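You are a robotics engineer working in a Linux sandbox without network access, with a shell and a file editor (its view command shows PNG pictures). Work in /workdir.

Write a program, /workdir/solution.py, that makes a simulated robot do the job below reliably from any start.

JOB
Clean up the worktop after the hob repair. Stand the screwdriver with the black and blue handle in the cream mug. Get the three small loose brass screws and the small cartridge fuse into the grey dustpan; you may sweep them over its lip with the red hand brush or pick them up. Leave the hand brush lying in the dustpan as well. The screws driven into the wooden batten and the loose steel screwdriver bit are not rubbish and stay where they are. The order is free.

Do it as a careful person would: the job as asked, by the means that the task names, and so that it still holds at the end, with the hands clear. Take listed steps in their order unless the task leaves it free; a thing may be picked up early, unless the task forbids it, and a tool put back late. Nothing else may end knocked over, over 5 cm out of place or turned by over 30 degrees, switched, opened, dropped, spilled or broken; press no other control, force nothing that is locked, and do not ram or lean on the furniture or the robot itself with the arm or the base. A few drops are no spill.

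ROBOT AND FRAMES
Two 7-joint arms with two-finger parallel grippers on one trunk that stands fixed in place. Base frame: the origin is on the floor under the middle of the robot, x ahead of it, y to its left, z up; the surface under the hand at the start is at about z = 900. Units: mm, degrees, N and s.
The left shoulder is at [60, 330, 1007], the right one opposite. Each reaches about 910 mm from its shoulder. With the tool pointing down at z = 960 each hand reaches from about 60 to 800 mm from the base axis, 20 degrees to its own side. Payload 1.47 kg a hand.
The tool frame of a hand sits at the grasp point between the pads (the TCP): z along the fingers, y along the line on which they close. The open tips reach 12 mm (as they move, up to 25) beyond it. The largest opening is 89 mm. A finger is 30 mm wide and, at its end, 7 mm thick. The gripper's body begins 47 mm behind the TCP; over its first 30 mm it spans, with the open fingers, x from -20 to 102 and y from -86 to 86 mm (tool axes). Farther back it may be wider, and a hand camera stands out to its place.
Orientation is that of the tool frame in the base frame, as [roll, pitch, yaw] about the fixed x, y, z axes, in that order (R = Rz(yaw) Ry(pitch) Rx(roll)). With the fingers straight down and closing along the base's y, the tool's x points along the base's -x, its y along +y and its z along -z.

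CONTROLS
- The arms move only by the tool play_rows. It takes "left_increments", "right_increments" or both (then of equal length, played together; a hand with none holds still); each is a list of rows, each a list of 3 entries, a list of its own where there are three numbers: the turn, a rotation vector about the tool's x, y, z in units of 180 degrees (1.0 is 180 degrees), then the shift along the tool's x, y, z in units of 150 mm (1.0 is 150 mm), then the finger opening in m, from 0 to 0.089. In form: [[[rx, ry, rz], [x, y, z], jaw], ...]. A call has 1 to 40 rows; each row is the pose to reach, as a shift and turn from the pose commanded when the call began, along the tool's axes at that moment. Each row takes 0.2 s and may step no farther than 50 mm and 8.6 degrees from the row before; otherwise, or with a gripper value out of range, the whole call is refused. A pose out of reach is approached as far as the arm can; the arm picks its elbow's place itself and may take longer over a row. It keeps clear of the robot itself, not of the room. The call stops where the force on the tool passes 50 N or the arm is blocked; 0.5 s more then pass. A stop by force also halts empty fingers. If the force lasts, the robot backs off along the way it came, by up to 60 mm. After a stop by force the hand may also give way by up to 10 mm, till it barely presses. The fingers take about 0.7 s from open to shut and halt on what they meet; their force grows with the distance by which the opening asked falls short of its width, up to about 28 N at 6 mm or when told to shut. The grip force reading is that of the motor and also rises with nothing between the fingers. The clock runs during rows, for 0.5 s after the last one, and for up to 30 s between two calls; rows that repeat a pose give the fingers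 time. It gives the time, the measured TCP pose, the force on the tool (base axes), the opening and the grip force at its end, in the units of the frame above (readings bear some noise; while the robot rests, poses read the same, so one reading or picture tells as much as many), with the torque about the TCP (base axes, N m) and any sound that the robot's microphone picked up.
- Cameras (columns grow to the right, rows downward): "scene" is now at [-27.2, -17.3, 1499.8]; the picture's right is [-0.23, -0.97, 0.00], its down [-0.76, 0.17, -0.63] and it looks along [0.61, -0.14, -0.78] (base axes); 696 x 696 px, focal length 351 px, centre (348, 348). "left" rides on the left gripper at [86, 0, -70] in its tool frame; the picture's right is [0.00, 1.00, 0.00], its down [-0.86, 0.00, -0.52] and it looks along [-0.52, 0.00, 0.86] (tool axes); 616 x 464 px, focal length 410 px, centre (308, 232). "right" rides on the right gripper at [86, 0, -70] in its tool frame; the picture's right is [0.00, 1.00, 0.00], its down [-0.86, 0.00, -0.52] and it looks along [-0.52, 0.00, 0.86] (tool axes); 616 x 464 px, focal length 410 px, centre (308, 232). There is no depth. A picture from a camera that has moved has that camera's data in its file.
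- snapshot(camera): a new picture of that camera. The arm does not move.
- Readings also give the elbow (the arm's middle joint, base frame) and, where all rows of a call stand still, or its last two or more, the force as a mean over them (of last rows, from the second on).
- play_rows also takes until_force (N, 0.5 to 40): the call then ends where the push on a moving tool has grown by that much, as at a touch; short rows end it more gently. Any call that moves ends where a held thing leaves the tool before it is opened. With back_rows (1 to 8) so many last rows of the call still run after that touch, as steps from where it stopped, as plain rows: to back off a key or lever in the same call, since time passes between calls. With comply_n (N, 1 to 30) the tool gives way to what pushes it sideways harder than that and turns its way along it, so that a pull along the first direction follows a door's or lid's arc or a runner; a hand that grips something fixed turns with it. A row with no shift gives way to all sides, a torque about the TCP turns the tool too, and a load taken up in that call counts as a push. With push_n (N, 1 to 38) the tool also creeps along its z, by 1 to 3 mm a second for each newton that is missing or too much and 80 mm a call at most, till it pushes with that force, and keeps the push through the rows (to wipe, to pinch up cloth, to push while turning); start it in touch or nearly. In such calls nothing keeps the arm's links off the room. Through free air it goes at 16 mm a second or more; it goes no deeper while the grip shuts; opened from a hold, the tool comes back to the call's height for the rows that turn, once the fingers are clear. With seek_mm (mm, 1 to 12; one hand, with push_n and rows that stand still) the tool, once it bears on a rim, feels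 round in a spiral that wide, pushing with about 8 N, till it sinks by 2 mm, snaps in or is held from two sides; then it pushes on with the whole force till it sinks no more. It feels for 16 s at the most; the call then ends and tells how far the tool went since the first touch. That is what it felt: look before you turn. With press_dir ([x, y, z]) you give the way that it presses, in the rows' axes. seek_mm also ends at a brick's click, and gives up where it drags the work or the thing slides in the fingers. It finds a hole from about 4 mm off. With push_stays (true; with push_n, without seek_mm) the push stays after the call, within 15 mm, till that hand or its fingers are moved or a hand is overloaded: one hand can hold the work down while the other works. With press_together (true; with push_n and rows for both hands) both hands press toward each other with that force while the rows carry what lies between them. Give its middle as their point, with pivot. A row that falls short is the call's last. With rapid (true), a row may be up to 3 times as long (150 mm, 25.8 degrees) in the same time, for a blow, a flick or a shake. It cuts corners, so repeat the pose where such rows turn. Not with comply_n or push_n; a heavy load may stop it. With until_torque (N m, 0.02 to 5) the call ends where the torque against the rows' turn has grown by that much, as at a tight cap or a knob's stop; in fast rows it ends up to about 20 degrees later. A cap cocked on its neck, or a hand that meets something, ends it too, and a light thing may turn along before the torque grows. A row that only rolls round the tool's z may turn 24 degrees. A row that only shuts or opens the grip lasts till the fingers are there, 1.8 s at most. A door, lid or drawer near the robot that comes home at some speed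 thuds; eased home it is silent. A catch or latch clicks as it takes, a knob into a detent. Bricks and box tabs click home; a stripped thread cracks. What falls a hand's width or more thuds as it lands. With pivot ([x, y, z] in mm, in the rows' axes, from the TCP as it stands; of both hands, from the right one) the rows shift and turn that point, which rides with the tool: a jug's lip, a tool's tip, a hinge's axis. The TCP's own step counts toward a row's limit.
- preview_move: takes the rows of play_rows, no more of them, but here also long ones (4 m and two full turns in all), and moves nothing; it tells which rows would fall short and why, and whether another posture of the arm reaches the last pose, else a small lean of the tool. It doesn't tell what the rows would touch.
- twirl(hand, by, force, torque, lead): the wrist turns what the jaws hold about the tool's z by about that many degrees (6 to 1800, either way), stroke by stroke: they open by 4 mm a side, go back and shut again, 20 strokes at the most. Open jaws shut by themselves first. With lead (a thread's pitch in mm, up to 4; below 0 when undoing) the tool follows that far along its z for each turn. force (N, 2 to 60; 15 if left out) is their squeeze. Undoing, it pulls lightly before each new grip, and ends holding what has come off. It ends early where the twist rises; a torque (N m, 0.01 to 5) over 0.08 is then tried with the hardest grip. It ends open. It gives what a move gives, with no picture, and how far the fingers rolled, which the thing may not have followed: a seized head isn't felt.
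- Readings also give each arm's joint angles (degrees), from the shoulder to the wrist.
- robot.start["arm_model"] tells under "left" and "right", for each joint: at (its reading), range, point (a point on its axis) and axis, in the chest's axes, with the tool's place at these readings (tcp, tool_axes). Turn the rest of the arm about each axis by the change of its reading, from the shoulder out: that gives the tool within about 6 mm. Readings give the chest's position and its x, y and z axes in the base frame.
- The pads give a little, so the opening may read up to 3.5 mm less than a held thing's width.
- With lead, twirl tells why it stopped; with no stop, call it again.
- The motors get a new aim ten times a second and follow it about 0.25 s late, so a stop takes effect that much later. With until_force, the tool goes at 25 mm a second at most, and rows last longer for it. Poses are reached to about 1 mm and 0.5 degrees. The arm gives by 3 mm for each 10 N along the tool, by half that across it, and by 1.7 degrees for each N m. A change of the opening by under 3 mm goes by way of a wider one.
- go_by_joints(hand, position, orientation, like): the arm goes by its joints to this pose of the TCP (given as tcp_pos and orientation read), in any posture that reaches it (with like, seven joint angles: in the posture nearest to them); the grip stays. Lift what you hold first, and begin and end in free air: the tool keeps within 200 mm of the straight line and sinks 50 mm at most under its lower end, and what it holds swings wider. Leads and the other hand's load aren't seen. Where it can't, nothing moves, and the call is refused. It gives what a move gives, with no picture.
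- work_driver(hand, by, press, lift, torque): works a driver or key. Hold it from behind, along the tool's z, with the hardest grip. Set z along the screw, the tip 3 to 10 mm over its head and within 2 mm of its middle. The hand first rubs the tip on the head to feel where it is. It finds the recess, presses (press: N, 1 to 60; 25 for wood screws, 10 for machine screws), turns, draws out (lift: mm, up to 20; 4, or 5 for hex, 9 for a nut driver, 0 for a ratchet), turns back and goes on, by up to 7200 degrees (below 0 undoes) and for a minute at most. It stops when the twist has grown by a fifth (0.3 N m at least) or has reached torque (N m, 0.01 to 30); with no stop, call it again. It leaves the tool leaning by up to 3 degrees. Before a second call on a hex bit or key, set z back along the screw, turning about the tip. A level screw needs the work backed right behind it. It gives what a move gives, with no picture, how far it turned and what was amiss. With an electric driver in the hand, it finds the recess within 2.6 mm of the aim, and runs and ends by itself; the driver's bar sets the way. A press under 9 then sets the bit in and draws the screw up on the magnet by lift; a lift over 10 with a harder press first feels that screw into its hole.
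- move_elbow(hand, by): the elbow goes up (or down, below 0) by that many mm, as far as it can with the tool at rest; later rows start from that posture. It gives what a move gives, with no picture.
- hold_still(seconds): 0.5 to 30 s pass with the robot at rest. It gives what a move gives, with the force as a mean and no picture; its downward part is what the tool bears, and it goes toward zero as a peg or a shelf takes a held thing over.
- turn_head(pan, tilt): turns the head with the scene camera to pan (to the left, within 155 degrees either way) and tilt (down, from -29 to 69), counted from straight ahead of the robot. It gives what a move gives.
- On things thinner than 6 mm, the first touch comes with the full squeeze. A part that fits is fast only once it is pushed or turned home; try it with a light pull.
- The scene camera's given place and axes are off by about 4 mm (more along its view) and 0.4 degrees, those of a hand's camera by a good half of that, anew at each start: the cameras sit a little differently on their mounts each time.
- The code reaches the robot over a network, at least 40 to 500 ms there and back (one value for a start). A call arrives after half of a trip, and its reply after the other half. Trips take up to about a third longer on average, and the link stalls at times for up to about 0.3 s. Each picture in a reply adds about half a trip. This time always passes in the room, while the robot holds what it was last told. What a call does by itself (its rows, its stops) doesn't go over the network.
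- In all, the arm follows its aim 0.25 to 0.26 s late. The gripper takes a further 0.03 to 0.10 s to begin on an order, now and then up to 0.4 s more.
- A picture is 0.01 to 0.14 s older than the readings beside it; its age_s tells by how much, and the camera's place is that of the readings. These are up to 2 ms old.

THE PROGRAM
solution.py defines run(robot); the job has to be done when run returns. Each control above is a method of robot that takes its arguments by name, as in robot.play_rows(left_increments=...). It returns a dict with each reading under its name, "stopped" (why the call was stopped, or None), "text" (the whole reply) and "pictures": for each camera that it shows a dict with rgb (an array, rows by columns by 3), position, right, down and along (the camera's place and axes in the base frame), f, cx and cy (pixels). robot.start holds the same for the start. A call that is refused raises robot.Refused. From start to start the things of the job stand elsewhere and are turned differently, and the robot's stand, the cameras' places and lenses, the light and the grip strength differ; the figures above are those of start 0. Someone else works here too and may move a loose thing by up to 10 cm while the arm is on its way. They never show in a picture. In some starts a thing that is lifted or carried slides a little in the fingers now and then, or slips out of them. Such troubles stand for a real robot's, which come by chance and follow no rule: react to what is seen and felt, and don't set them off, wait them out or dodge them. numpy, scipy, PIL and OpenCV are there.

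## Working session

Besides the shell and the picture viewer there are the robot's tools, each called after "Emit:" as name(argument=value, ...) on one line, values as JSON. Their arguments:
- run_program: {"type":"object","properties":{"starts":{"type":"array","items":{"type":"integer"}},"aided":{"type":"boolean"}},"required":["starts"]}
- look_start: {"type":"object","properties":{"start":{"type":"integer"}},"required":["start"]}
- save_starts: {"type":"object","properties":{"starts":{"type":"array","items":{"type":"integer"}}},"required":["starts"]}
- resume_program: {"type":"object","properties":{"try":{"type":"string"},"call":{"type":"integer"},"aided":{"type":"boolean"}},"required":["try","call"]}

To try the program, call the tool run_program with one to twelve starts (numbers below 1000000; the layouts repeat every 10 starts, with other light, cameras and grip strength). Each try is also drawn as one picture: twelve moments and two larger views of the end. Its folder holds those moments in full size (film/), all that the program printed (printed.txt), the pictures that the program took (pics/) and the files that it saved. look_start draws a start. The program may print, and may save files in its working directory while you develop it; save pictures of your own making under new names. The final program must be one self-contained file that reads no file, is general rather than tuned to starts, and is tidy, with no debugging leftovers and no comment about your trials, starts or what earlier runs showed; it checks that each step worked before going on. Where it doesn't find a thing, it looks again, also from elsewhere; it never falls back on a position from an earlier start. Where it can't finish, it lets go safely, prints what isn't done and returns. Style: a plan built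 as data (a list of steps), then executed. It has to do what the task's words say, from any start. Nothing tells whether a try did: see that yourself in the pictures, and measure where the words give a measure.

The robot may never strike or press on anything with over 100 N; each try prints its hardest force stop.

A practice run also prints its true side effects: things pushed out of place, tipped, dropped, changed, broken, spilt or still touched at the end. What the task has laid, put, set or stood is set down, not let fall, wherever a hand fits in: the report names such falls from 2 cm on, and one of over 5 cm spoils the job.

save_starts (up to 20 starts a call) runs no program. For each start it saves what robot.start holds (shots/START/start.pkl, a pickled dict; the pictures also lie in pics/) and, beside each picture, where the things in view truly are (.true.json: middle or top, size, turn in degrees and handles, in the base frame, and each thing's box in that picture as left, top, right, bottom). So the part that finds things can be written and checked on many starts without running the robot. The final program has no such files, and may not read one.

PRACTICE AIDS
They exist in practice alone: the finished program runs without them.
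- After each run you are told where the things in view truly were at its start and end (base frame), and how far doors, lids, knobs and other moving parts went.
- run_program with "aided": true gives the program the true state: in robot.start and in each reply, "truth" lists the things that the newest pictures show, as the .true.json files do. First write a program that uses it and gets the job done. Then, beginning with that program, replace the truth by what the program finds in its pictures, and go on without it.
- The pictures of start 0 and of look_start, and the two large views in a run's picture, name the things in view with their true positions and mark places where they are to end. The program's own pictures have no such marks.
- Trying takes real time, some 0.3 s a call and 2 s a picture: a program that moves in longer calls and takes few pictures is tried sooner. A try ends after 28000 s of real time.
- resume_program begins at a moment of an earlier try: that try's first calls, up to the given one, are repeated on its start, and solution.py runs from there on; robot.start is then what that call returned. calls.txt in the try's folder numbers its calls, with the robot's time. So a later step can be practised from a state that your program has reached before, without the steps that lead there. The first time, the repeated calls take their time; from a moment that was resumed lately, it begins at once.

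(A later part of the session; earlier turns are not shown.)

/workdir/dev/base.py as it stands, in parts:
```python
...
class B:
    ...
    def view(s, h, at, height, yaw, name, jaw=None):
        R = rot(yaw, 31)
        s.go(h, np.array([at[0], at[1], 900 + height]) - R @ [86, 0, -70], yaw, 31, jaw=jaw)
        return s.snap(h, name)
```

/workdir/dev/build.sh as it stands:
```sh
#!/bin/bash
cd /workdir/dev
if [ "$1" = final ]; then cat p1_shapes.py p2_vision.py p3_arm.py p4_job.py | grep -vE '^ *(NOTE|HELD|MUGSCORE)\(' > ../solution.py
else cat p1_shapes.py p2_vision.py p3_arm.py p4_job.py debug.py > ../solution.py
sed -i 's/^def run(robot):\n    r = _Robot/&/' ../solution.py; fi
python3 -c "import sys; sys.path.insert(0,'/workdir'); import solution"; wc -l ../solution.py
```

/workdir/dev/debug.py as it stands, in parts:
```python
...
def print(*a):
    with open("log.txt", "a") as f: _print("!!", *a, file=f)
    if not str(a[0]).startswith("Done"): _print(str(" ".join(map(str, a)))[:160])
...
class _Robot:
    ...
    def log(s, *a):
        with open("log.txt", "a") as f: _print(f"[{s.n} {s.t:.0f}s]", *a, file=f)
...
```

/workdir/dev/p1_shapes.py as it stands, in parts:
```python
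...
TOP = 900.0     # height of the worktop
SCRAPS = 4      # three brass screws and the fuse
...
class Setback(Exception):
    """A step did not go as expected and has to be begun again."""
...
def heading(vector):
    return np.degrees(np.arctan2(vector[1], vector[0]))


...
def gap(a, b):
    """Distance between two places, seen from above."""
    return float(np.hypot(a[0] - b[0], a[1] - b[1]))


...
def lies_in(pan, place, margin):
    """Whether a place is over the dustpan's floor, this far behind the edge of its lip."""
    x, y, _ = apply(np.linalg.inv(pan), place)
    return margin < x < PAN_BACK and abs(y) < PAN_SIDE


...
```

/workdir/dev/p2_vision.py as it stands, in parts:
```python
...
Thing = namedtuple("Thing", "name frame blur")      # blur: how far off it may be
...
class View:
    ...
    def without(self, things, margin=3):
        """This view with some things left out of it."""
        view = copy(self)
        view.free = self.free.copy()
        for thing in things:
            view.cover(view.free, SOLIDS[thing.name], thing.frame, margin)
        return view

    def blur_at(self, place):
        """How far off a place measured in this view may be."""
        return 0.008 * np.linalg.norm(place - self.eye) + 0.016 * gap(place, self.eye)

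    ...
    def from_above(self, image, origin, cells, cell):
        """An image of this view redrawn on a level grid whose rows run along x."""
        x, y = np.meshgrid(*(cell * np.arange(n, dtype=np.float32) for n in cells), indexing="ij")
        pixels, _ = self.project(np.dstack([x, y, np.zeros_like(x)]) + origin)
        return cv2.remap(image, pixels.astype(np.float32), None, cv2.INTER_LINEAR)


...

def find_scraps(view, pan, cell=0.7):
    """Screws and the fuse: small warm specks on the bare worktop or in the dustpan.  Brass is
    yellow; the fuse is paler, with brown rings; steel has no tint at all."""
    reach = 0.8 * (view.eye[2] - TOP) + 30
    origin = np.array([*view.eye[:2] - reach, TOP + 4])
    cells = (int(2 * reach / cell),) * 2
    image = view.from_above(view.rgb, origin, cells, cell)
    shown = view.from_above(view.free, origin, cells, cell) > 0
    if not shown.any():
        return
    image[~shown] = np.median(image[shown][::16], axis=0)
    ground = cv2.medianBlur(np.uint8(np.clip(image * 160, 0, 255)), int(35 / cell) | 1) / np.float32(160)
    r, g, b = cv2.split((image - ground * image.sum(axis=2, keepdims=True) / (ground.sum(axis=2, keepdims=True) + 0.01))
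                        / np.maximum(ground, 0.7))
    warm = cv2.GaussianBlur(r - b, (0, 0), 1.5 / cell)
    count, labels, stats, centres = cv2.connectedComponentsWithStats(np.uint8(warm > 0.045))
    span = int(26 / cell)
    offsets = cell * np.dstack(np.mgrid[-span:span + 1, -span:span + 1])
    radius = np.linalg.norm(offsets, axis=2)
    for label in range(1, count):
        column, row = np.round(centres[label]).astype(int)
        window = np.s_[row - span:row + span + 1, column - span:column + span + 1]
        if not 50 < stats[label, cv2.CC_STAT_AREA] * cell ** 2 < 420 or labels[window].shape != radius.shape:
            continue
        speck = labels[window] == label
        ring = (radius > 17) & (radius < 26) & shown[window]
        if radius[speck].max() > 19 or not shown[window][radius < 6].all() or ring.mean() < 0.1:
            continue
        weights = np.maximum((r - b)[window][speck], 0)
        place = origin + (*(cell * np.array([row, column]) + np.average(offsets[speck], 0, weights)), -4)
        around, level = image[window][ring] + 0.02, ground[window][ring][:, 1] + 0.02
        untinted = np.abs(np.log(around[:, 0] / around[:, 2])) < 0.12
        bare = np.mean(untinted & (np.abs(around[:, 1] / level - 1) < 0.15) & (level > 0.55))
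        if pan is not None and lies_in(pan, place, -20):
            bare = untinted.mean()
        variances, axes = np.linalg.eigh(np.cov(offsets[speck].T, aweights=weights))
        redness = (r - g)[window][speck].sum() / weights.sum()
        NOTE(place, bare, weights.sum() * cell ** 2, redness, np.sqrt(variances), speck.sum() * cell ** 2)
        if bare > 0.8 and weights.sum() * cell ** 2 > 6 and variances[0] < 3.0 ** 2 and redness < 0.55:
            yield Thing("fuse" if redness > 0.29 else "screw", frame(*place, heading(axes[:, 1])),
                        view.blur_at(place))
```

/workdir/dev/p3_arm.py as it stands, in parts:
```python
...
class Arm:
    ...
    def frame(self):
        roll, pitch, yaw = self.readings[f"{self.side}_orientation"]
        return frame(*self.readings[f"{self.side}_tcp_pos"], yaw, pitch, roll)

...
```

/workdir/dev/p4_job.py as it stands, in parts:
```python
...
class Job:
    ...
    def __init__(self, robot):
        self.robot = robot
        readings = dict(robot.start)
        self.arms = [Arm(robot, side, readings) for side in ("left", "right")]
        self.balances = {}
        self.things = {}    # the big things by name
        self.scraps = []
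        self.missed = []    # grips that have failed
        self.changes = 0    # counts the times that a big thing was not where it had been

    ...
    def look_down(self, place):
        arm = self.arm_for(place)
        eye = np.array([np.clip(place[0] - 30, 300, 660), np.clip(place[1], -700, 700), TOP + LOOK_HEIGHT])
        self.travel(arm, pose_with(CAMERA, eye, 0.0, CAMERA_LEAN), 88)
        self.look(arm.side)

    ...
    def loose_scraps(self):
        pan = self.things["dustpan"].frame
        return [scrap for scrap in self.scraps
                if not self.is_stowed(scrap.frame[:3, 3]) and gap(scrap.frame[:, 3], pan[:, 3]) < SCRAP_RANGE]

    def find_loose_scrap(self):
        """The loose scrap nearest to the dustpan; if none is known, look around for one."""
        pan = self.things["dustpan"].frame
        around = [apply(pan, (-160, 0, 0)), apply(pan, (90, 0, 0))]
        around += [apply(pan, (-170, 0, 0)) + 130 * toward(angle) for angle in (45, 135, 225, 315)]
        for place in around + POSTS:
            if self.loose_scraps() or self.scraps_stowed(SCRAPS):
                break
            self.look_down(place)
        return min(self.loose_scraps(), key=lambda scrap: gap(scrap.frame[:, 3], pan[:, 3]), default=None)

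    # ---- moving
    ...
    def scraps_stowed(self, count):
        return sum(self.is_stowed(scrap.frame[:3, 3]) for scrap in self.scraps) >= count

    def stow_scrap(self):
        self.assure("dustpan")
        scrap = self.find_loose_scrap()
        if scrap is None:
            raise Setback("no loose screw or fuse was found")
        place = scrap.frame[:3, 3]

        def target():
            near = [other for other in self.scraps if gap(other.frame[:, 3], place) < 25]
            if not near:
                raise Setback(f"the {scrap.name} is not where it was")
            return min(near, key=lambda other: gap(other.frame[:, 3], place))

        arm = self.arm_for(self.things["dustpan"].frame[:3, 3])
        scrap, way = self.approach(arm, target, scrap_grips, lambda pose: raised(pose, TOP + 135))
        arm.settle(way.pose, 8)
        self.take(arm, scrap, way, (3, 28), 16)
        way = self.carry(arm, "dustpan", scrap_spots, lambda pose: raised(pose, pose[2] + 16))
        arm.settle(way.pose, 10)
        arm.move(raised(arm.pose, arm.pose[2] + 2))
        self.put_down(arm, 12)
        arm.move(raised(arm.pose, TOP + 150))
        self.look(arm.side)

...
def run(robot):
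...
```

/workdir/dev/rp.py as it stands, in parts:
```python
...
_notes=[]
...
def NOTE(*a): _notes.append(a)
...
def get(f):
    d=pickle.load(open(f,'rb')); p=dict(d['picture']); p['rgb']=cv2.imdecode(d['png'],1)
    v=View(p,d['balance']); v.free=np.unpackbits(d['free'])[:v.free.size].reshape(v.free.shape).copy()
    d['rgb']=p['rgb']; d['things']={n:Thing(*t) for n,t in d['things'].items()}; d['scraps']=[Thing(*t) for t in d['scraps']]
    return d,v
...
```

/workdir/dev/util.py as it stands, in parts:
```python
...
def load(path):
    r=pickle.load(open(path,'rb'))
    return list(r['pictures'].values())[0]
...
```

View /workdir/dev/v.png

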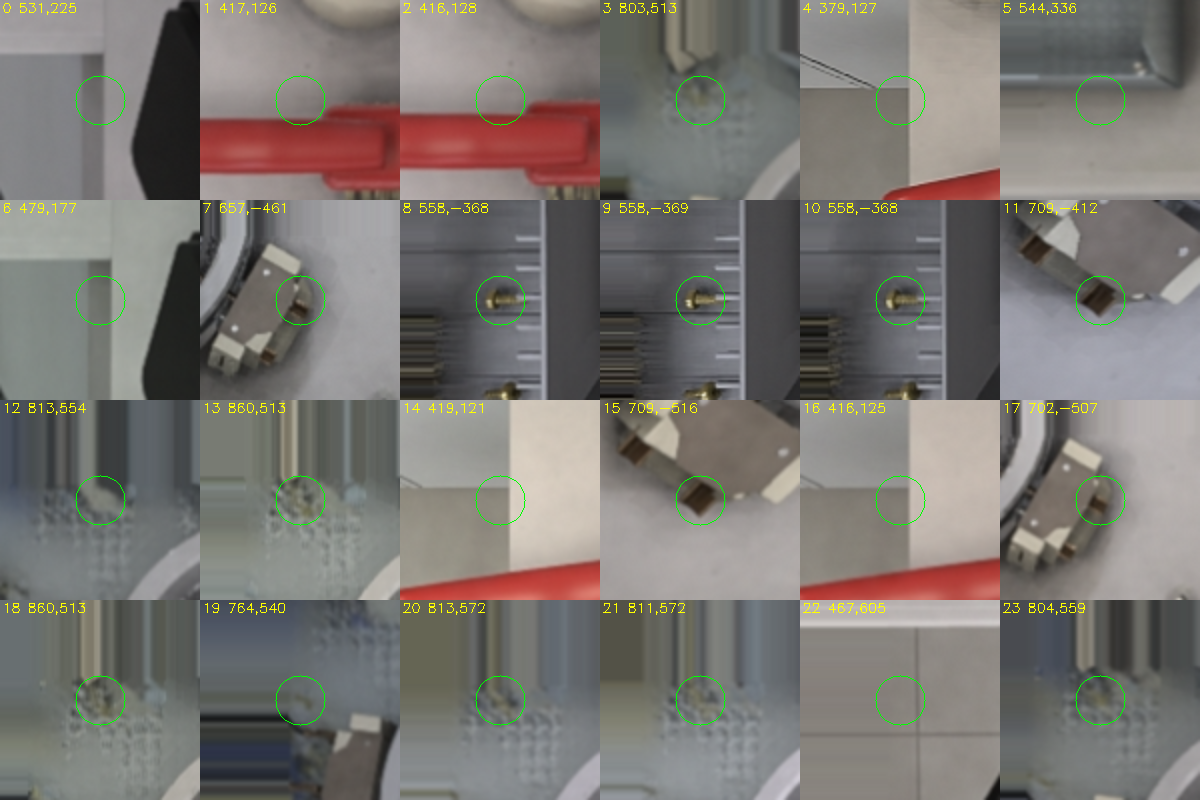

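```bash
cd /workdir/dev && python3 - <<'EOF'
def sub(f,a,b):
    s=open(f).read(); assert s.count(a)==1,(f,a,s.count(a)); open(f,'w').write(s.replace(a,b))
sub('p2_vision.py','''        NOTE(place, bare, weights.sum() * cell ** 2, redness, np.sqrt(variances), speck.sum() * cell ** 2)
''','''        contrast = np.abs(image[window][speck] / (ground[window][speck] + 0.02) - 1).mean()
        NOTE(place, bare, weights.sum() * cell ** 2, redness, np.sqrt(variances), speck.sum() * cell ** 2, contrast, ring.mean(), shown[window][radius < 14].mean())
''')
EOF
cat > t7.py <<'EOF'
from rp import *
import rp,multiprocessing as mp
def one(run):
    out=[]
    fs=sorted(glob.glob(run+'/look*.pkl'))
    allT=[]
    for f in fs:
        d=pickle.load(open(f,'rb')); allT+=[(t['centre'][:2],t['name']) for t in d['truth'] or [] if t['name'] in('case screw','13 amp fuse') and 'centre' in t]
    for f in fs:
        d=pickle.load(open(f,'rb'))
        if d['camera']=='scene' or any(a[3] for a in d['arms']) or not d['truth']: continue
        d,v=get(f); th=d['things']; v=v.without([th[n] for n in('mug','brush','screwdriver') if n in th and th[n].blur<30])
        rp._notes.clear(); pan=th['dustpan'].frame if 'dustpan' in th else None
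        list(find_scraps(v,pan))
        for n in rp._notes:
            e=np.linalg.norm(np.array([t[0] for t in allT])-n[0][:2],axis=1)
            kind=allT[e.argmin()][1][-4:] if e.min()<9 else 'none'
            out.append((run[14:],f[-7:-4],kind,pan is not None and lies_in(pan,n[0],-20),n[0][:2],np.array([n[1],n[2],n[3],*n[4],*n[5:],gap(n[0],v.eye)/(v.eye[2]-900)])))
    return out
if __name__=='__main__':
    runs=sorted(sum((glob.glob('/workdir/runs/'+p) for p in sys.argv[1:]),[]))
    with mp.Pool(2) as p: R=sum(p.map(one,runs),[])
    pickle.dump(R,open('feat.pkl','wb'))
EOF
time python3 t7.py '009_*' '010_*'
cat > t8.py <<'EOF'
import pickle,numpy as np
np.set_printoptions(precision=2,suppress=True,linewidth=200)
R=pickle.load(open('feat.pkl','rb'))
print('bare weight redness s0 s1 area contrast ring shown r')
for kind in('crew','fuse'):
  for inpan in(False,True):
    F=np.array([r[5] for r in R if r[2]==kind and r[3]==inpan]); print(kind,inpan,len(F)); print(np.percentile(F,(0,2,50,100),axis=0))
for r in R:
    f=r[5]
    if r[2]=='none' and f[0]>.7 and f[1]>5 and f[3]<3.2 and f[2]<.58 or r[2]!='none' and f[0]<.9: print(*r[:4],r[4].round(),f)
EOF
python3 t8.py
```

```text
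bare weight redness s0 s1 area contrast ring shown r
crew False 260
[[  0.8   18.38   0.12   1.78   3.87 122.01   0.23   0.26   0.76   0.05]
 [  0.84  20.47   0.15   1.79   4.09 148.96   0.26   0.28   0.85   0.21]
 [  1.    26.63   0.19   2.06   5.05 171.5    0.35   0.44   1.     0.44]
 [  1.    40.24   0.26   2.63   6.33 226.38   0.42   0.44   1.     1.01]]
crew True 306
[[  1.    21.53   0.17   1.73   2.86 126.91   0.2    0.26   0.76   0.13]
 [  1.    22.07   0.18   1.79   4.13 151.95   0.21   0.4    1.     0.14]
 [  1.    30.98   0.21   2.1    4.64 171.99   0.26   0.44   1.     0.3 ]
 [  1.    45.04   0.25   2.36   5.73 211.68   0.34   0.44   1.     0.77]]
fuse False 72
[[  0.88   7.32   0.31   1.68   3.7   90.65   0.16   0.32   1.     0.39]
 [  0.9    8.37   0.33   1.68   3.81  99.47   0.17   0.36   1.     0.41]
 [  1.    10.82   0.38   1.92   4.56 122.74   0.22   0.44   1.     0.58]
 [  1.    16.33   0.48   2.38   5.19 161.7    0.31   0.44   1.     0.72]]
fuse True 144
[[  1.     9.32   0.38   1.76   3.9  103.88   0.2    0.27   0.79   0.12]
 [  1.    12.15   0.38   1.8    4.13 126.28   0.22   0.42   1.     0.13]
 [  1.    16.53   0.43   1.98   4.76 147.73   0.3    0.44   1.     0.39]
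 [  1.    24.36   0.49   2.28   5.96 187.67   0.41   0.44   1.     0.81]]
009_start1 148 none False [551. 532.] [  0.78  22.18   0.35   1.67   7.15 187.18   0.19   0.44   1.     0.71]
009_start1 162 none False [550. 861.] [ 0.71  6.67  0.52  1.95  4.11 91.63  0.22  0.26  0.76  0.75]
009_start10 005 none False [554. 354.] [ 0.73  5.82  0.09  1.38  4.27 71.05  0.2   0.44  1.    0.16]
009_start2 120 none False [767. 640.] [  0.71  10.66   0.04   3.08   3.74 151.9    0.18   0.17   0.78   0.9 ]
009_start3 005 none False [531. 225.] [  0.87   6.59   0.47   2.37   4.9  126.91   0.15   0.37   1.     0.42]
009_start3 005 none False [595. 644.] [  0.71  15.27   0.54   2.17   4.9  135.24   0.23   0.26   0.76   0.74]
009_start3 005 none False [741. 635.] [ 0.7   5.85  0.2   1.73  2.05 54.88  0.06  0.33  1.    0.76]
009_start3 005 none False [858. 618.] [ 0.8   5.31 -0.14  1.41  3.84 68.11  0.21  0.27  0.82  0.86]
009_start3 007 crew False [474.  32.] [  0.9   28.64   0.13   2.01   4.55 168.56   0.24   0.39   1.     0.16]
009_start3 009 none False [417. 127.] [  0.97   9.43   0.52   2.31   7.01 173.95   0.06   0.24   0.7    0.16]
009_start3 076 crew False [473.  30.] [  0.89  32.96   0.17   2.05   4.77 172.97   0.27   0.44   1.     0.45]
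009_start3 099 none False [417. 127.] [  0.98  12.09   0.5    2.63   7.07 203.84   0.07   0.23   0.7    0.17]
009_start3 119 none False [ 702. -408.] [  0.77   9.33   0.38   2.16   3.94 108.78   0.4    0.44   1.     0.55]
009_start3 124 none False [595. 650.] [  0.7   14.21   0.54   2.19   4.68 130.34   0.22   0.26   0.76   0.75]
009_start3 124 none False [865. 621.] [  0.77  14.08   0.15   2.3    6.7  176.89   0.21   0.28   0.87   0.86]
009_start3 153 none False [ 703. -408.] [  0.72   9.66   0.36   2.16   3.69 106.33   0.4    0.35   1.     0.57]
009_start4 115 none False [ 651. -457.] [ 0.74  8.22  0.4   2.21  2.53 85.26  0.46  0.44  1.    0.52]
009_start4 120 none False [412. 179.] [  0.87   7.56   0.56   2.4    8.5  148.47   0.11   0.43   1.     0.56]
009_start4 149 none False [ 651. -457.] [ 0.74  7.82  0.42  2.18  2.61 85.26  0.46  0.44  1.    0.53]
009_start5 012 crew False [ 550. -110.] [  0.9   26.99   0.18   2.35   4.29 177.87   0.35   0.41   1.     0.59]
009_start5 012 fuse False [ 556. -189.] [  0.9   11.4    0.39   1.74   4.42 116.13   0.22   0.34   1.     0.72]
009_start5 123 none False [454. 122.] [  0.88   6.04   0.55   2.34   5.66 117.6    0.11   0.37   1.     0.57]
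009_start5 123 none False [861. 499.] [ 0.72  5.59  0.28  1.6   4.83 88.2   0.11  0.26  0.76  0.82]
009_start6 005 none False [803. 513.] [ 0.85  7.37  0.21  1.91  2.79 80.36  0.08  0.44  1.    0.81]
009_start6 009 none False [377. 124.] [ 0.99  5.3   0.41  2.04  3.6  82.32  0.18  0.44  1.    0.41]
009_start6 096 none False [379. 127.] [ 0.99  6.26  0.43  2.14  3.74 89.18  0.21  0.44  1.    0.41]
009_start6 141 none False [544. 336.] [  0.92   6.25   0.47   1.06   9.1  114.17   0.07   0.44   1.     0.72]
009_start6 148 none False [655. 256.] [  0.99   7.82   0.27   3.11   4.57 161.7    0.04   0.17   0.75   0.9 ]
009_start6 151 none False [ 655. -505.] [  0.7   10.42   0.4    2.33   3.2  107.8    0.49   0.31   0.99   0.58]
009_start8 007 crew False [420. -21.] [  0.83  28.39   0.18   2.06   4.86 175.91   0.26   0.44   1.     0.28]
009_start8 009 crew False [420. -21.] [  0.84  25.86   0.13   2.12   4.45 167.58   0.26   0.41   1.     0.22]
009_start8 035 crew False [425. -21.] [  0.84  32.45   0.16   1.86   5.48 179.34   0.35   0.44   1.     0.46]
009_start8 076 crew False [423. -23.] [  0.82  31.73   0.17   1.84   5.52 178.36   0.3    0.44   1.     0.45]
009_start8 114 none False [ 656. -460.] [  0.78  10.45   0.32   2.25   4.52 124.95   0.35   0.44   1.     0.53]
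009_start8 119 none False [480. 177.] [  0.82   6.06   0.45   1.89   5.3  115.15   0.17   0.34   1.     0.43]
009_start8 148 none False [ 658. -461.] [  0.8   13.79   0.28   2.64   7.17 169.05   0.32   0.44   1.     0.52]
009_start9 182 none True [ 465. -366.] [  1.    18.13   0.4    1.82   5.41 158.27   0.3    0.39   1.     0.66]
009_start9 182 none True [ 561. -370.] [  1.    34.58   0.22   2.05   5.75 198.94   0.26   0.44   1.     0.72]
009_start9 196 none True [ 558. -368.] [  1.    26.16   0.23   2.1    4.71 162.68   0.23   0.43   1.     0.67]
009_start9 226 none True [ 561. -370.] [  1.    36.47   0.22   2.11   5.84 204.33   0.27   0.44   1.     0.72]
009_start9 240 none True [ 558. -369.] [  1.    27.88   0.22   2.1    4.67 165.62   0.23   0.43   1.     0.67]
009_start9 297 none True [ 465. -365.] [  1.    18.46   0.44   1.87   5.77 172.97   0.29   0.37   1.     0.66]
009_start9 297 none True [ 561. -370.] [  1.    33.02   0.23   2.04   5.77 199.92   0.26   0.44   1.     0.72]
009_start9 299 none True [ 558. -368.] [  1.    27.11   0.2    2.07   4.55 161.21   0.23   0.43   1.     0.66]
010_start1011 005 none False [479. 599.] [  0.98  13.79   0.34   3.13   6.98 261.17   0.04   0.1    0.66   0.81]
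010_start2022 122 none False [759. 634.] [  0.74   7.54   0.07   2.56   3.87 123.97   0.12   0.19   0.89   0.89]
010_start30033 053 none False [ 709. -412.] [  0.82  10.97   0.47   2.16   3.15 102.9    0.53   0.44   1.     0.85]
010_start30033 121 none False [ 704. -411.] [  0.77   9.23   0.29   2.16   4.01 106.82   0.43   0.43   1.     0.55]
010_start30033 159 none False [ 704. -411.] [  0.8   12.35   0.3    2.32   4.81 139.65   0.35   0.44   1.     0.52]
010_start4044 005 none False [814. 554.] [  0.76   9.08   0.28   2.25   4.41 130.34   0.06   0.31   0.98   0.8 ]
010_start4044 123 none False [813. 554.] [  0.8    8.58   0.24   2.14   3.69 111.23   0.06   0.28   0.89   0.82]
010_start505055 005 none False [860. 513.] [  0.82  14.01   0.25   2.07   7.27 167.09   0.15   0.3    0.96   0.84]
010_start505055 009 none False [419. 121.] [ 0.97  6.4   0.39  2.06  3.83 88.2   0.16  0.44  1.    0.32]
010_start505055 009 fuse False [ 556. -188.] [  0.88  13.32   0.38   2.24   4.28 142.59   0.22   0.37   1.     0.72]
010_start505055 054 none False [ 709. -516.] [  0.8   10.92   0.47   2.15   3.18 102.9    0.52   0.44   1.     0.88]
010_start505055 097 none False [416. 125.] [ 0.96  6.13  0.43  2.07  3.68 85.75  0.18  0.44  1.    0.32]
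010_start505055 119 none False [ 702. -507.] [  0.81   9.84   0.33   2.04   4.65 116.62   0.34   0.44   1.     0.52]
010_start505055 124 none False [860. 513.] [  0.85  13.22   0.27   2.28   7.59 168.07   0.15   0.31   0.98   0.84]
010_start6066 178 none False [764. 540.] [ 0.81  6.64  0.14  1.67  3.67 80.85  0.14  0.26  0.79  0.83]
010_start77777 005 none False [813. 572.] [  0.82  12.64   0.22   1.69   5.42 126.91   0.17   0.28   0.87   0.86]
010_start77777 009 crew False [506. -58.] [  0.88  22.91   0.22   2.22   4.37 161.21   0.37   0.37   1.     0.51]
010_start77777 122 none False [811. 572.] [  0.82  14.33   0.21   2.02   5.94 155.33   0.15   0.29   0.94   0.85]
010_start888 005 none False [467. 605.] [  0.98  11.07   0.29   2.87   7.1  226.87   0.04   0.11   0.68   0.8 ]
010_start888 005 none False [806. 560.] [ 0.79  7.08  0.14  1.62  3.73 84.77  0.13  0.36  1.    0.8 ]
010_start888 007 crew False [425. -23.] [  0.8   24.89   0.17   2.04   4.98 169.05   0.28   0.41   1.     0.29]
010_start888 009 crew False [423. -23.] [  0.88  23.81   0.18   2.09   4.47 160.72   0.29   0.42   1.     0.21]
010_start888 036 crew False [423. -18.] [  0.8   32.63   0.18   1.86   5.58 181.79   0.35   0.44   1.     0.44]
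010_start888 077 crew False [424. -21.] [  0.81  33.12   0.15   1.9    5.69 184.73   0.27   0.44   1.     0.41]
010_start888 123 none False [804. 559.] [ 0.81  7.56  0.16  1.82  2.68 76.93  0.12  0.36  1.    0.82]
real	1m26.457s
user	2m16.102s
sys	0m17.275s
```

```bash
cd /workdir/dev && python3 - <<'EOF'
def sub(f,a,b):
    s=open(f).read(); assert s.count(a)==1,(f,a,s.count(a)); open(f,'w').write(s.replace(a,b))
s=open('p2_vision.py').read()
a=s.index('def find_scraps')
s=s[:a]+'''def find_scraps(view, pan, cell=0.7):
    """Screws and the fuse: small warm specks on the bare worktop or in the dustpan.  Brass is
    yellow; the fuse is paler, with brown rings; steel has no tint at all."""
    reach = 0.8 * (view.eye[2] - TOP) + 30
    origin = np.array([*view.eye[:2] - reach, TOP + 4])
    cells = (int(2 * reach / cell),) * 2
    image = view.from_above(view.rgb, origin, cells, cell)
    shown = view.from_above(view.free, origin, cells, cell) > 0
    if not shown.any():
        return
    image[~shown] = np.median(image[shown][::16], axis=0)
    ground = cv2.medianBlur(np.uint8(np.clip(image * 160, 0, 255)), int(35 / cell) | 1) / np.float32(160)
    shade = image.sum(axis=2, keepdims=True) / (ground.sum(axis=2, keepdims=True) + 0.01)
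    r, g, b = cv2.split((image - ground * shade) / np.maximum(ground, 0.7))
    warm = cv2.GaussianBlur(r - b, (0, 0), 1.5 / cell)
    count, labels, stats, centres = cv2.connectedComponentsWithStats(np.uint8(warm > 0.045))
    span = int(26 / cell)
    offsets = cell * np.dstack(np.mgrid[-span:span + 1, -span:span + 1])
    radius = np.linalg.norm(offsets, axis=2)
    for label in range(1, count):
        column, row = np.round(centres[label]).astype(int)
        window = np.s_[row - span:row + span + 1, column - span:column + span + 1]
        if not 50 < stats[label, cv2.CC_STAT_AREA] * cell ** 2 < 420 or labels[window].shape != radius.shape:
            continue
        speck = labels[window] == label
        ring = (radius > 17) & (radius < 26) & shown[window]
        if radius[speck].max() > 19 or not shown[window][radius < 6].all() or ring.mean() < 0.1:
            continue
        weights = np.maximum((r - b)[window][speck], 0)
        middle = cell * np.array([row, column]) + np.average(offsets[speck], 0, weights)
        place = np.array([*origin[:2] + middle, TOP])
        around, level = image[window][ring] + 0.02, ground[window][ring][:, 1] + 0.02
        plain = np.abs(np.log(around[:, 0] / around[:, 2])) < 0.12
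        if pan is None or not lies_in(pan, place, -20):
            plain &= (np.abs(around[:, 1] / level - 1) < 0.15) & (level > 0.55)
        variances, axes = np.linalg.eigh(np.cov(offsets[speck].T, aweights=weights))
        strength = weights.sum() * cell ** 2
        redness = (r - g)[window][speck].sum() / weights.sum()
        contrast = np.abs(shade[window][speck] - 1).mean()
        NOTE(place, plain.mean(), strength, redness, np.sqrt(variances), speck.sum() * cell ** 2, contrast)
        if (strength > 6.5 and contrast > 0.11 and redness < 0.55 and variances[0] < 3.0 ** 2
                and plain.mean() > (0.65 if strength > 16 and redness < 0.29 else 0.84)):
            yield Thing("fuse" if redness > 0.29 else "screw", frame(*place, heading(axes[:, 1])),
                        view.blur_at(place))
'''
open('p2_vision.py','w').write(s)
sub('p4_job.py','''        """The loose scrap nearest to the dustpan; if none is known, look around for one."""
        pan = self.things["dustpan"].frame
''','''        """The loose scrap nearest to the dustpan; look around if none is known, or only stubborn ones."""
        def tries(scrap):
            return sum(gap(scrap.frame[:, 3], place) < 20 for place in self.tried)

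        pan = self.things["dustpan"].frame
''')
sub('p4_job.py','''            if self.loose_scraps() or self.scraps_stowed(SCRAPS):
                break
            self.look_down(place)
        return min(self.loose_scraps(), key=lambda scrap: gap(scrap.frame[:, 3], pan[:, 3]), default=None)
''','''            if any(tries(scrap) < 3 for scrap in self.loose_scraps()) or self.scraps_stowed(SCRAPS):
                break
            self.look_down(place)
        return min(self.loose_scraps(), default=None,
                   key=lambda scrap: 200 * tries(scrap) + gap(scrap.frame[:, 3], pan[:, 3]))
''')
sub('p4_job.py','''        if scrap is None:
            raise Setback("no loose screw or fuse was found")
        place = scrap.frame[:3, 3]
''','''        if self.scraps_stowed(SCRAPS):
            return
        if scrap is None:
            raise Setback("no loose screw or fuse was found")
        place = scrap.frame[:3, 3]
        self.tried.append(place)
''')
sub('p4_job.py','''        self.missed = []    # grips that have failed
''','''        self.tried = []     # places from which a scrap was to be picked up
        self.missed = []    # hand poses in which a grip has failed
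''')
EOF
./build.sh; python3 t7.py '009_*' '010_*'; sed -i 's/^    if r\[2\]==.none. and .*/    ok=f[1]>6.5 and f[6]>.11 and f[2]<.55 and f[3]<3 and f[0]>(.65 if f[1]>16 and f[2]<.29 else .84)\n    if ok!=(r[2]!="none") and not (r[3] and ok): print(*r[:4],r[4].round(),f)/' t8.py; python3 t8.py
```

```text
1195 ../solution.py
bare weight redness s0 s1 area contrast ring shown r
crew False 260
[[  0.8   18.38   0.12   1.78   3.87 122.01   0.22   0.05]
 [  0.84  20.47   0.15   1.79   4.09 148.96   0.24   0.21]
 [  1.    26.63   0.19   2.06   5.05 171.5    0.34   0.44]
 [  1.    40.24   0.26   2.63   6.33 226.38   0.41   1.01]]
crew True 306
[[  1.    21.53   0.17   1.73   2.86 126.91   0.15   0.13]
 [  1.    22.07   0.18   1.79   4.13 151.95   0.17   0.14]
 [  1.    30.98   0.21   2.1    4.64 171.99   0.23   0.3 ]
 [  1.    45.04   0.25   2.36   5.73 211.68   0.32   0.77]]
fuse False 72
[[  0.88   7.32   0.31   1.68   3.7   90.65   0.15   0.39]
 [  0.9    8.37   0.33   1.68   3.81  99.47   0.16   0.41]
 [  1.    10.82   0.38   1.92   4.56 122.74   0.21   0.58]
 [  1.    16.33   0.48   2.38   5.19 161.7    0.3    0.72]]
fuse True 144
[[  1.     9.32   0.38   1.76   3.9  103.88   0.21   0.12]
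 [  1.    12.15   0.38   1.8    4.13 126.28   0.24   0.13]
 [  1.    16.53   0.43   1.98   4.76 147.73   0.31   0.39]
 [  1.    24.36   0.49   2.28   5.96 187.67   0.42   0.81]]
009_start3 005 none False [531. 225.] [  0.87   6.59   0.47   2.37   4.9  126.91   0.14   0.42]
010_start505055 124 none False [860. 513.] [  0.85  13.22   0.27   2.28   7.59 168.07   0.13   0.84]
```

Emit:
run_program(starts=[120,121,122,123,124,125,126,127,128,129])

```text
start 120: the program ran to its end; ended at 254 s after 178 calls; force stops 0; side effects: none; picture: runs/011_start120/film.png
truly, at the start (base frame, mm): bit screwdriver middle [622.0, 303.0, 914.0], turned 108.0 degrees; mug top [503.0, 93.0, 907.0], turned -109.0 degrees; case screw middle [444.0, -107.0, 904.0], turned -50.0 degrees; dustpan middle [440.0, -428.0, 932.0], turned 90.0 degrees; case screw middle [505.0, -60.0, 904.0], turned -90.0 degrees; case screw middle [425.0, -20.0, 904.0], turned -90.0 degrees; 13 amp fuse middle [507.0, -140.0, 903.0], turned -90.0 degrees; hand brush middle [340.0, 41.0, 939.0], turned -90.0 degrees; mug middle [497.0, 76.0, 947.0], turned -109.0 degrees; black test lead middle [657.0, -48.0, 905.0]
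truly, at the end (base frame, mm): bit screwdriver middle [506.0, 75.0, 993.0], turned 165.0 degrees; dustpan middle [440.0, -428.0, 932.0], turned 90.0 degrees; case screw middle [413.0, -426.0, 907.0], turned 166.0 degrees; 13 amp fuse middle [372.0, -426.0, 906.0], turned -180.0 degrees; hand brush middle [487.0, -363.0, 943.0], turned -180.0 degrees
truly, parts that move: meter dial turns from 0 (shut) to 165 (open) degrees: 0 at the start, 0 to 0 on the way, 0 at the end; top tool drawer slides from 0 (shut) to 420 (open) mm: 0 at the start, 0 to 0 on the way, 0 at the end; second tool drawer slides from 0 (shut) to 420 (open) mm: 0 at the start, 0 to 0 on the way, 0 at the end
END calls 178 time 253.7 cpu 27

start 121: the program ran to its end; ended at 266 s after 175 calls; force stops 0; side effects: none; picture: runs/011_start121/film.png
truly, at the start (base frame, mm): bit screwdriver middle [622.0, 303.0, 914.0], turned 108.0 degrees; case screw middle [444.0, -106.0, 904.0], turned -50.0 degrees; dustpan middle [440.0, -428.0, 932.0], turned 90.0 degrees; case screw middle [505.0, -60.0, 904.0], turned -90.0 degrees; case screw middle [425.0, -20.0, 904.0], turned -90.0 degrees; 13 amp fuse middle [507.0, -140.0, 903.0], turned -90.0 degrees; hand brush middle [362.0, 61.0, 939.0], turned 86.0 degrees; mug middle [487.0, 131.0, 947.0], turned 17.0 degrees; black lead plug middle [673.0, 82.0, 943.0], turned -90.0 degrees; red lead plug middle [673.0, 58.0, 943.0], turned -90.0 degrees; black test lead middle [657.0, -48.0, 905.0]; meter dial middle [728.0, 70.0, 939.0], turned to 0.0 degrees (shut 0.0, open 165.0)
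truly, at the end (base frame, mm): bit screwdriver middle [471.0, 107.0, 992.0], turned 161.0 degrees; dustpan middle [442.0, -428.0, 932.0], turned 90.0 degrees; case screw middle [411.0, -428.0, 907.0], turned 173.0 degrees; 13 amp fuse middle [369.0, -429.0, 906.0], turned 180.0 degrees; hand brush middle [382.0, -364.0, 943.0], turned 0.0 degrees
truly, parts that move: meter dial turns from 0 (shut) to 165 (open) degrees: 0 at the start, 0 to 0 on the way, 0 at the end; top tool drawer slides from 0 (shut) to 420 (open) mm: 0 at the start, 0 to 0 on the way, 0 at the end; second tool drawer slides from 0 (shut) to 420 (open) mm: 0 at the start, 0 to 0 on the way, 0 at the end
END calls 175 time 266.3 cpu 30

start 122: the program ran to its end; ended at 306 s after 178 calls; force stops 0; side effects: none; picture: runs/011_start122/film.png
truly, at the start (base frame, mm): bit screwdriver middle [572.0, 353.0, 914.0], turned 108.0 degrees; case screw middle [394.0, -57.0, 904.0], turned -50.0 degrees; dustpan middle [390.0, -378.0, 932.0], turned 90.0 degrees; case screw middle [455.0, -10.0, 904.0], turned -90.0 degrees; case screw middle [375.0, 30.0, 904.0], turned -90.0 degrees; 13 amp fuse middle [457.0, -90.0, 903.0], turned -90.0 degrees; hand brush middle [311.0, -29.0, 939.0], turned -98.0 degrees; mug middle [460.0, 166.0, 947.0], turned -104.0 degrees; black lead plug middle [623.0, 132.0, 943.0], turned -90.0 degrees; red lead plug middle [623.0, 108.0, 943.0], turned -90.0 degrees; meter dial middle [678.0, 120.0, 939.0], turned to 0.0 degrees (shut 0.0, open 165.0); black test lead middle [607.0, 2.0, 905.0]; impact driver middle [740.0, 334.0, 1039.0], turned -67.0 degrees
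truly, at the end (base frame, mm): bit screwdriver middle [467.0, 164.0, 993.0], turned 168.0 degrees; dustpan middle [391.0, -378.0, 932.0], turned 90.0 degrees; case screw middle [368.0, -378.0, 907.0], turned -179.0 degrees; case screw middle [414.0, -379.0, 907.0], turned -174.0 degrees; 13 amp fuse middle [323.0, -379.0, 906.0], turned -179.0 degrees; hand brush middle [439.0, -317.0, 943.0], turned -180.0 degrees; support batten middle [555.0, -680.0, 922.0], turned -90.0 degrees
truly, parts that move: meter dial turns from 0 (shut) to 165 (open) degrees: 0 at the start, 0 to 0 on the way, 0 at the end; top tool drawer slides from 0 (shut) to 420 (open) mm: 0 at the start, 0 to 0 on the way, 0 at the end; second tool drawer slides from 0 (shut) to 420 (open) mm: 0 at the start, 0 to 0 on the way, 0 at the end
END calls 178 time 306.2 cpu 52

start 123: the program ran to its end; ended at 323 s after 185 calls; force stops 0; side effects: none; picture: runs/011_start123/film.png
truly, at the start (base frame, mm): bit screwdriver middle [672.0, 353.0, 914.0], turned 108.0 degrees; case screw middle [494.0, -57.0, 904.0], turned -50.0 degrees; dustpan middle [490.0, -378.0, 932.0], turned 90.0 degrees; case screw middle [555.0, -10.0, 904.0], turned -90.0 degrees; case screw middle [475.0, 30.0, 904.0], turned -90.0 degrees; 13 amp fuse middle [557.0, -90.0, 903.0], turned -90.0 degrees; hand brush middle [390.0, 91.0, 939.0], turned -90.0 degrees; mug middle [490.0, 111.0, 947.0], turned 85.0 degrees
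truly, at the end (base frame, mm): bit screwdriver middle [486.0, 74.0, 992.0], turned 179.0 degrees; dustpan middle [490.0, -378.0, 932.0], turned 90.0 degrees; 13 amp fuse middle [422.0, -378.0, 906.0], turned 180.0 degrees; hand brush middle [541.0, -320.0, 943.0], turned 180.0 degrees
truly, parts that move: meter dial turns from 0 (shut) to 165 (open) degrees: 0 at the start, 0 to 0 on the way, 0 at the end; top tool drawer slides from 0 (shut) to 420 (open) mm: 0 at the start, 0 to 0 on the way, 0 at the end; second tool drawer slides from 0 (shut) to 420 (open) mm: 0 at the start, 0 to 0 on the way, 0 at the end
END calls 185 time 323.1 cpu 50

start 124: the program ran to its end; ended at 268 s after 183 calls; force stops 0; side effects: none; picture: runs/011_start124/film.png
truly, at the start (base frame, mm): bit screwdriver middle [622.0, 303.0, 914.0], turned 108.0 degrees; mug top [437.0, 111.0, 907.0], turned -49.0 degrees; case screw middle [444.0, -106.0, 904.0], turned -50.0 degrees; dustpan middle [440.0, -428.0, 932.0], turned 90.0 degrees; case screw middle [505.0, -60.0, 904.0], turned -90.0 degrees; case screw middle [425.0, -20.0, 904.0], turned -90.0 degrees; 13 amp fuse middle [507.0, -140.0, 903.0], turned -90.0 degrees; hand brush middle [340.0, 41.0, 939.0], turned -90.0 degrees; mug middle [449.0, 98.0, 947.0], turned -49.0 degrees; front right outer spade middle [713.0, 566.0, 937.0], turned 80.0 degrees; small heating element middle [705.0, 465.0, 934.0], turned 80.0 degrees; front right inner spade middle [737.0, 559.0, 936.0], turned 80.0 degrees; front right black wire middle [735.0, 592.0, 930.0]; black test lead middle [657.0, -48.0, 905.0]; front right black wire middle [748.0, 588.0, 933.0]
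truly, at the end (base frame, mm): bit screwdriver middle [434.0, 92.0, 993.0], turned 168.0 degrees; dustpan middle [441.0, -428.0, 932.0], turned 90.0 degrees; case screw middle [421.0, -426.0, 907.0], turned -173.0 degrees; 13 amp fuse middle [374.0, -425.0, 906.0], turned 180.0 degrees; hand brush middle [489.0, -365.0, 943.0], turned -180.0 degrees
truly, parts that move: meter dial turns from 0 (shut) to 165 (open) degrees: 0 at the start, 0 to 0 on the way, 0 at the end; top tool drawer slides from 0 (shut) to 420 (open) mm: 0 at the start, 0 to 0 on the way, 0 at the end; second tool drawer slides from 0 (shut) to 420 (open) mm: 0 at the start, 0 to 0 on the way, 0 at the end
END calls 183 time 268.1 cpu 30

start 125: the program ran to its end; ended at 827 s after 461 calls; force stops 0; side effects: none; picture: runs/011_start125/film.png
truly, at the start (base frame, mm): bit screwdriver middle [672.0, 253.0, 914.0], turned 108.0 degrees; case screw middle [494.0, -157.0, 904.0], turned -50.0 degrees; dustpan middle [490.0, -478.0, 932.0], turned 90.0 degrees; case screw middle [555.0, -110.0, 904.0], turned -90.0 degrees; case screw middle [475.0, -70.0, 904.0], turned -90.0 degrees; 13 amp fuse middle [557.0, -190.0, 903.0], turned -90.0 degrees; hand brush middle [379.0, 18.0, 939.0], turned -82.0 degrees; mug middle [538.0, 39.0, 947.0], turned -141.0 degrees
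truly, at the end (base frame, mm): bit screwdriver middle [552.0, 33.0, 992.0], turned 153.0 degrees; dustpan middle [490.0, -478.0, 932.0], turned 90.0 degrees; hand brush middle [543.0, -419.0, 943.0], turned 180.0 degrees
truly, parts that move: meter dial turns from 0 (shut) to 165 (open) degrees: 0 at the start, 0 to 0 on the way, 0 at the end; top tool drawer slides from 0 (shut) to 420 (open) mm: 0 at the start, 0 to 0 on the way, 0 at the end; second tool drawer slides from 0 (shut) to 420 (open) mm: 0 at the start, 0 to 0 on the way, 0 at the end; slim cupboard door turns from 0 (shut) to 100 (open) degrees: 0 at the start, 0 to 0 on the way, 0 at the end
Setback: the left arm fell short
Setback: the left arm fell short
Setback: the left arm fell short
Setback: the left arm fell short
Setback: the left arm fell short
Setback: the left arm fell short
Setback: the left arm fell short
Setback: the left arm fell short
Setback: the left arm fell short
END calls 461 time 827.3 cpu 235

start 126: the program ran to its end; ended at 258 s after 180 calls; force stops 0; side effects: none; picture: runs/011_start126/film.png
truly, at the start (base frame, mm): bit screwdriver middle [622.0, 253.0, 914.0], turned 108.0 degrees; mug top [461.0, 78.0, 907.0], turned -102.0 degrees; case screw middle [444.0, -157.0, 904.0], turned -50.0 degrees; dustpan middle [440.0, -478.0, 932.0], turned 90.0 degrees; case screw middle [505.0, -110.0, 904.0], turned -90.0 degrees; case screw middle [425.0, -70.0, 904.0], turned -90.0 degrees; 13 amp fuse middle [507.0, -190.0, 903.0], turned -90.0 degrees; hand brush middle [344.0, -30.0, 939.0], turned -80.0 degrees; mug middle [457.0, 60.0, 947.0], turned -102.0 degrees; black lead plug middle [673.0, 32.0, 943.0], turned -90.0 degrees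; red lead plug middle [673.0, 8.0, 943.0], turned -90.0 degrees; black test lead middle [657.0, -98.0, 905.0]
truly, at the end (base frame, mm): bit screwdriver middle [463.0, 59.0, 993.0], turned 169.0 degrees; dustpan middle [440.0, -478.0, 932.0], turned 90.0 degrees; 13 amp fuse middle [378.0, -475.0, 906.0], turned -1.0 degrees; hand brush middle [493.0, -417.0, 943.0], turned 180.0 degrees
truly, parts that move: meter dial turns from 0 (shut) to 165 (open) degrees: 0 at the start, 0 to 0 on the way, 0 at the end; top tool drawer slides from 0 (shut) to 420 (open) mm: 0 at the start, 0 to 0 on the way, 0 at the end; second tool drawer slides from 0 (shut) to 420 (open) mm: 0 at the start, 0 to 0 on the way, 0 at the end; slim cupboard door turns from 0 (shut) to 100 (open) degrees: 0 at the start, 0 to 0 on the way, 0 at the end
END calls 180 time 257.5 cpu 32

start 127: the program ran to its end; ended at 242 s after 174 calls; force stops 0; side effects: none; picture: runs/011_start127/film.png
truly, at the start (base frame, mm): bit screwdriver middle [622.0, 303.0, 914.0], turned 108.0 degrees; mug top [550.0, 133.0, 907.0], turned 176.0 degrees; case screw middle [444.0, -107.0, 904.0], turned -50.0 degrees; dustpan middle [440.0, -428.0, 932.0], turned 90.0 degrees; case screw middle [505.0, -60.0, 904.0], turned -90.0 degrees; case screw middle [425.0, -20.0, 904.0], turned -90.0 degrees; 13 amp fuse middle [507.0, -140.0, 903.0], turned -90.0 degrees; hand brush middle [334.0, -36.0, 939.0], turned -95.0 degrees; front right outer spade middle [713.0, 565.0, 937.0], turned 80.0 degrees; small heating element middle [705.0, 465.0, 934.0], turned 80.0 degrees; front right inner spade middle [737.0, 559.0, 936.0], turned 80.0 degrees; front right black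 wire middle [735.0, 592.0, 930.0]
truly, at the end (base frame, mm): bit screwdriver middle [549.0, 114.0, 993.0], turned 161.0 degrees; dustpan middle [440.0, -428.0, 932.0], turned 90.0 degrees; case screw middle [419.0, -429.0, 907.0], turned -176.0 degrees; 13 amp fuse middle [376.0, -427.0, 906.0], turned -180.0 degrees; hand brush middle [496.0, -369.0, 943.0], turned -180.0 degrees
truly, parts that move: meter dial turns from 0 (shut) to 165 (open) degrees: 0 at the start, 0 to 0 on the way, 0 at the end; top tool drawer slides from 0 (shut) to 420 (open) mm: 0 at the start, 0 to 0 on the way, 0 at the end; second tool drawer slides from 0 (shut) to 420 (open) mm: 0 at the start, 0 to 0 on the way, 0 at the end
END calls 174 time 241.5 cpu 25

start 128: the program ran to its end; ended at 302 s after 177 calls; force stops 0; side effects: none; picture: runs/011_start128/film.png
truly, at the start (base frame, mm): bit screwdriver middle [622.0, 303.0, 914.0], turned 108.0 degrees; case screw middle [444.0, -107.0, 904.0], turned -50.0 degrees; dustpan middle [440.0, -428.0, 932.0], turned 90.0 degrees; case screw middle [505.0, -60.0, 904.0], turned -90.0 degrees; case screw middle [425.0, -20.0, 904.0], turned -90.0 degrees; 13 amp fuse middle [507.0, -140.0, 903.0], turned -90.0 degrees; hand brush middle [373.0, -2.0, 939.0], turned -92.0 degrees; mug middle [483.0, 87.0, 947.0], turned 112.0 degrees; black lead plug middle [673.0, 82.0, 943.0], turned -90.0 degrees; red lead plug middle [673.0, 58.0, 943.0], turned -90.0 degrees; black test lead middle [657.0, -48.0, 905.0]; meter dial middle [728.0, 70.0, 939.0], turned to 0.0 degrees (shut 0.0, open 165.0)
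truly, at the end (base frame, mm): bit screwdriver middle [490.0, 52.0, 992.0], turned 170.0 degrees; mug top [490.0, 70.0, 907.0], turned 112.0 degrees; dustpan middle [440.0, -428.0, 932.0], turned 90.0 degrees; case screw middle [415.0, -436.0, 907.0], turned -174.0 degrees; 13 amp fuse middle [368.0, -435.0, 906.0], turned 180.0 degrees; hand brush middle [490.0, -372.0, 943.0], turned 180.0 degrees
truly, parts that move: meter dial turns from 0 (shut) to 165 (open) degrees: 0 at the start, 0 to 0 on the way, 0 at the end; top tool drawer slides from 0 (shut) to 420 (open) mm: 0 at the start, 0 to 0 on the way, 0 at the end; second tool drawer slides from 0 (shut) to 420 (open) mm: 0 at the start, 0 to 0 on the way, 0 at the end
END calls 177 time 302.0 cpu 30

start 129: the program ran to its end; ended at 363 s after 180 calls; force stops 0; side effects: none; picture: runs/011_start129/film.png
truly, at the start (base frame, mm): bit screwdriver middle [672.0, 353.0, 914.0], turned 108.0 degrees; case screw middle [494.0, -57.0, 904.0], turned -50.0 degrees; dustpan middle [490.0, -378.0, 932.0], turned 90.0 degrees; case screw middle [555.0, -10.0, 904.0], turned -90.0 degrees; case screw middle [475.0, 30.0, 904.0], turned -90.0 degrees; 13 amp fuse middle [557.0, -90.0, 903.0], turned -90.0 degrees; hand brush middle [397.0, 2.0, 939.0], turned -92.0 degrees
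truly, at the end (base frame, mm): bit screwdriver middle [529.0, 85.0, 992.0], turned 151.0 degrees; mug top [527.0, 104.0, 907.0], turned 143.0 degrees; dustpan middle [490.0, -378.0, 932.0], turned 90.0 degrees; 13 amp fuse middle [422.0, -375.0, 906.0], turned -180.0 degrees; hand brush middle [538.0, -315.0, 943.0], turned -180.0 degrees
truly, parts that move: meter dial turns from 0 (shut) to 165 (open) degrees: 0 at the start, 0 to 0 on the way, 0 at the end; top tool drawer slides from 0 (shut) to 420 (open) mm: 0 at the start, 0 to 0 on the way, 0 at the end; second tool drawer slides from 0 (shut) to 420 (open) mm: 0 at the start, 0 to 0 on the way, 0 at the end
END calls 180 time 362.7 cpu 55
```

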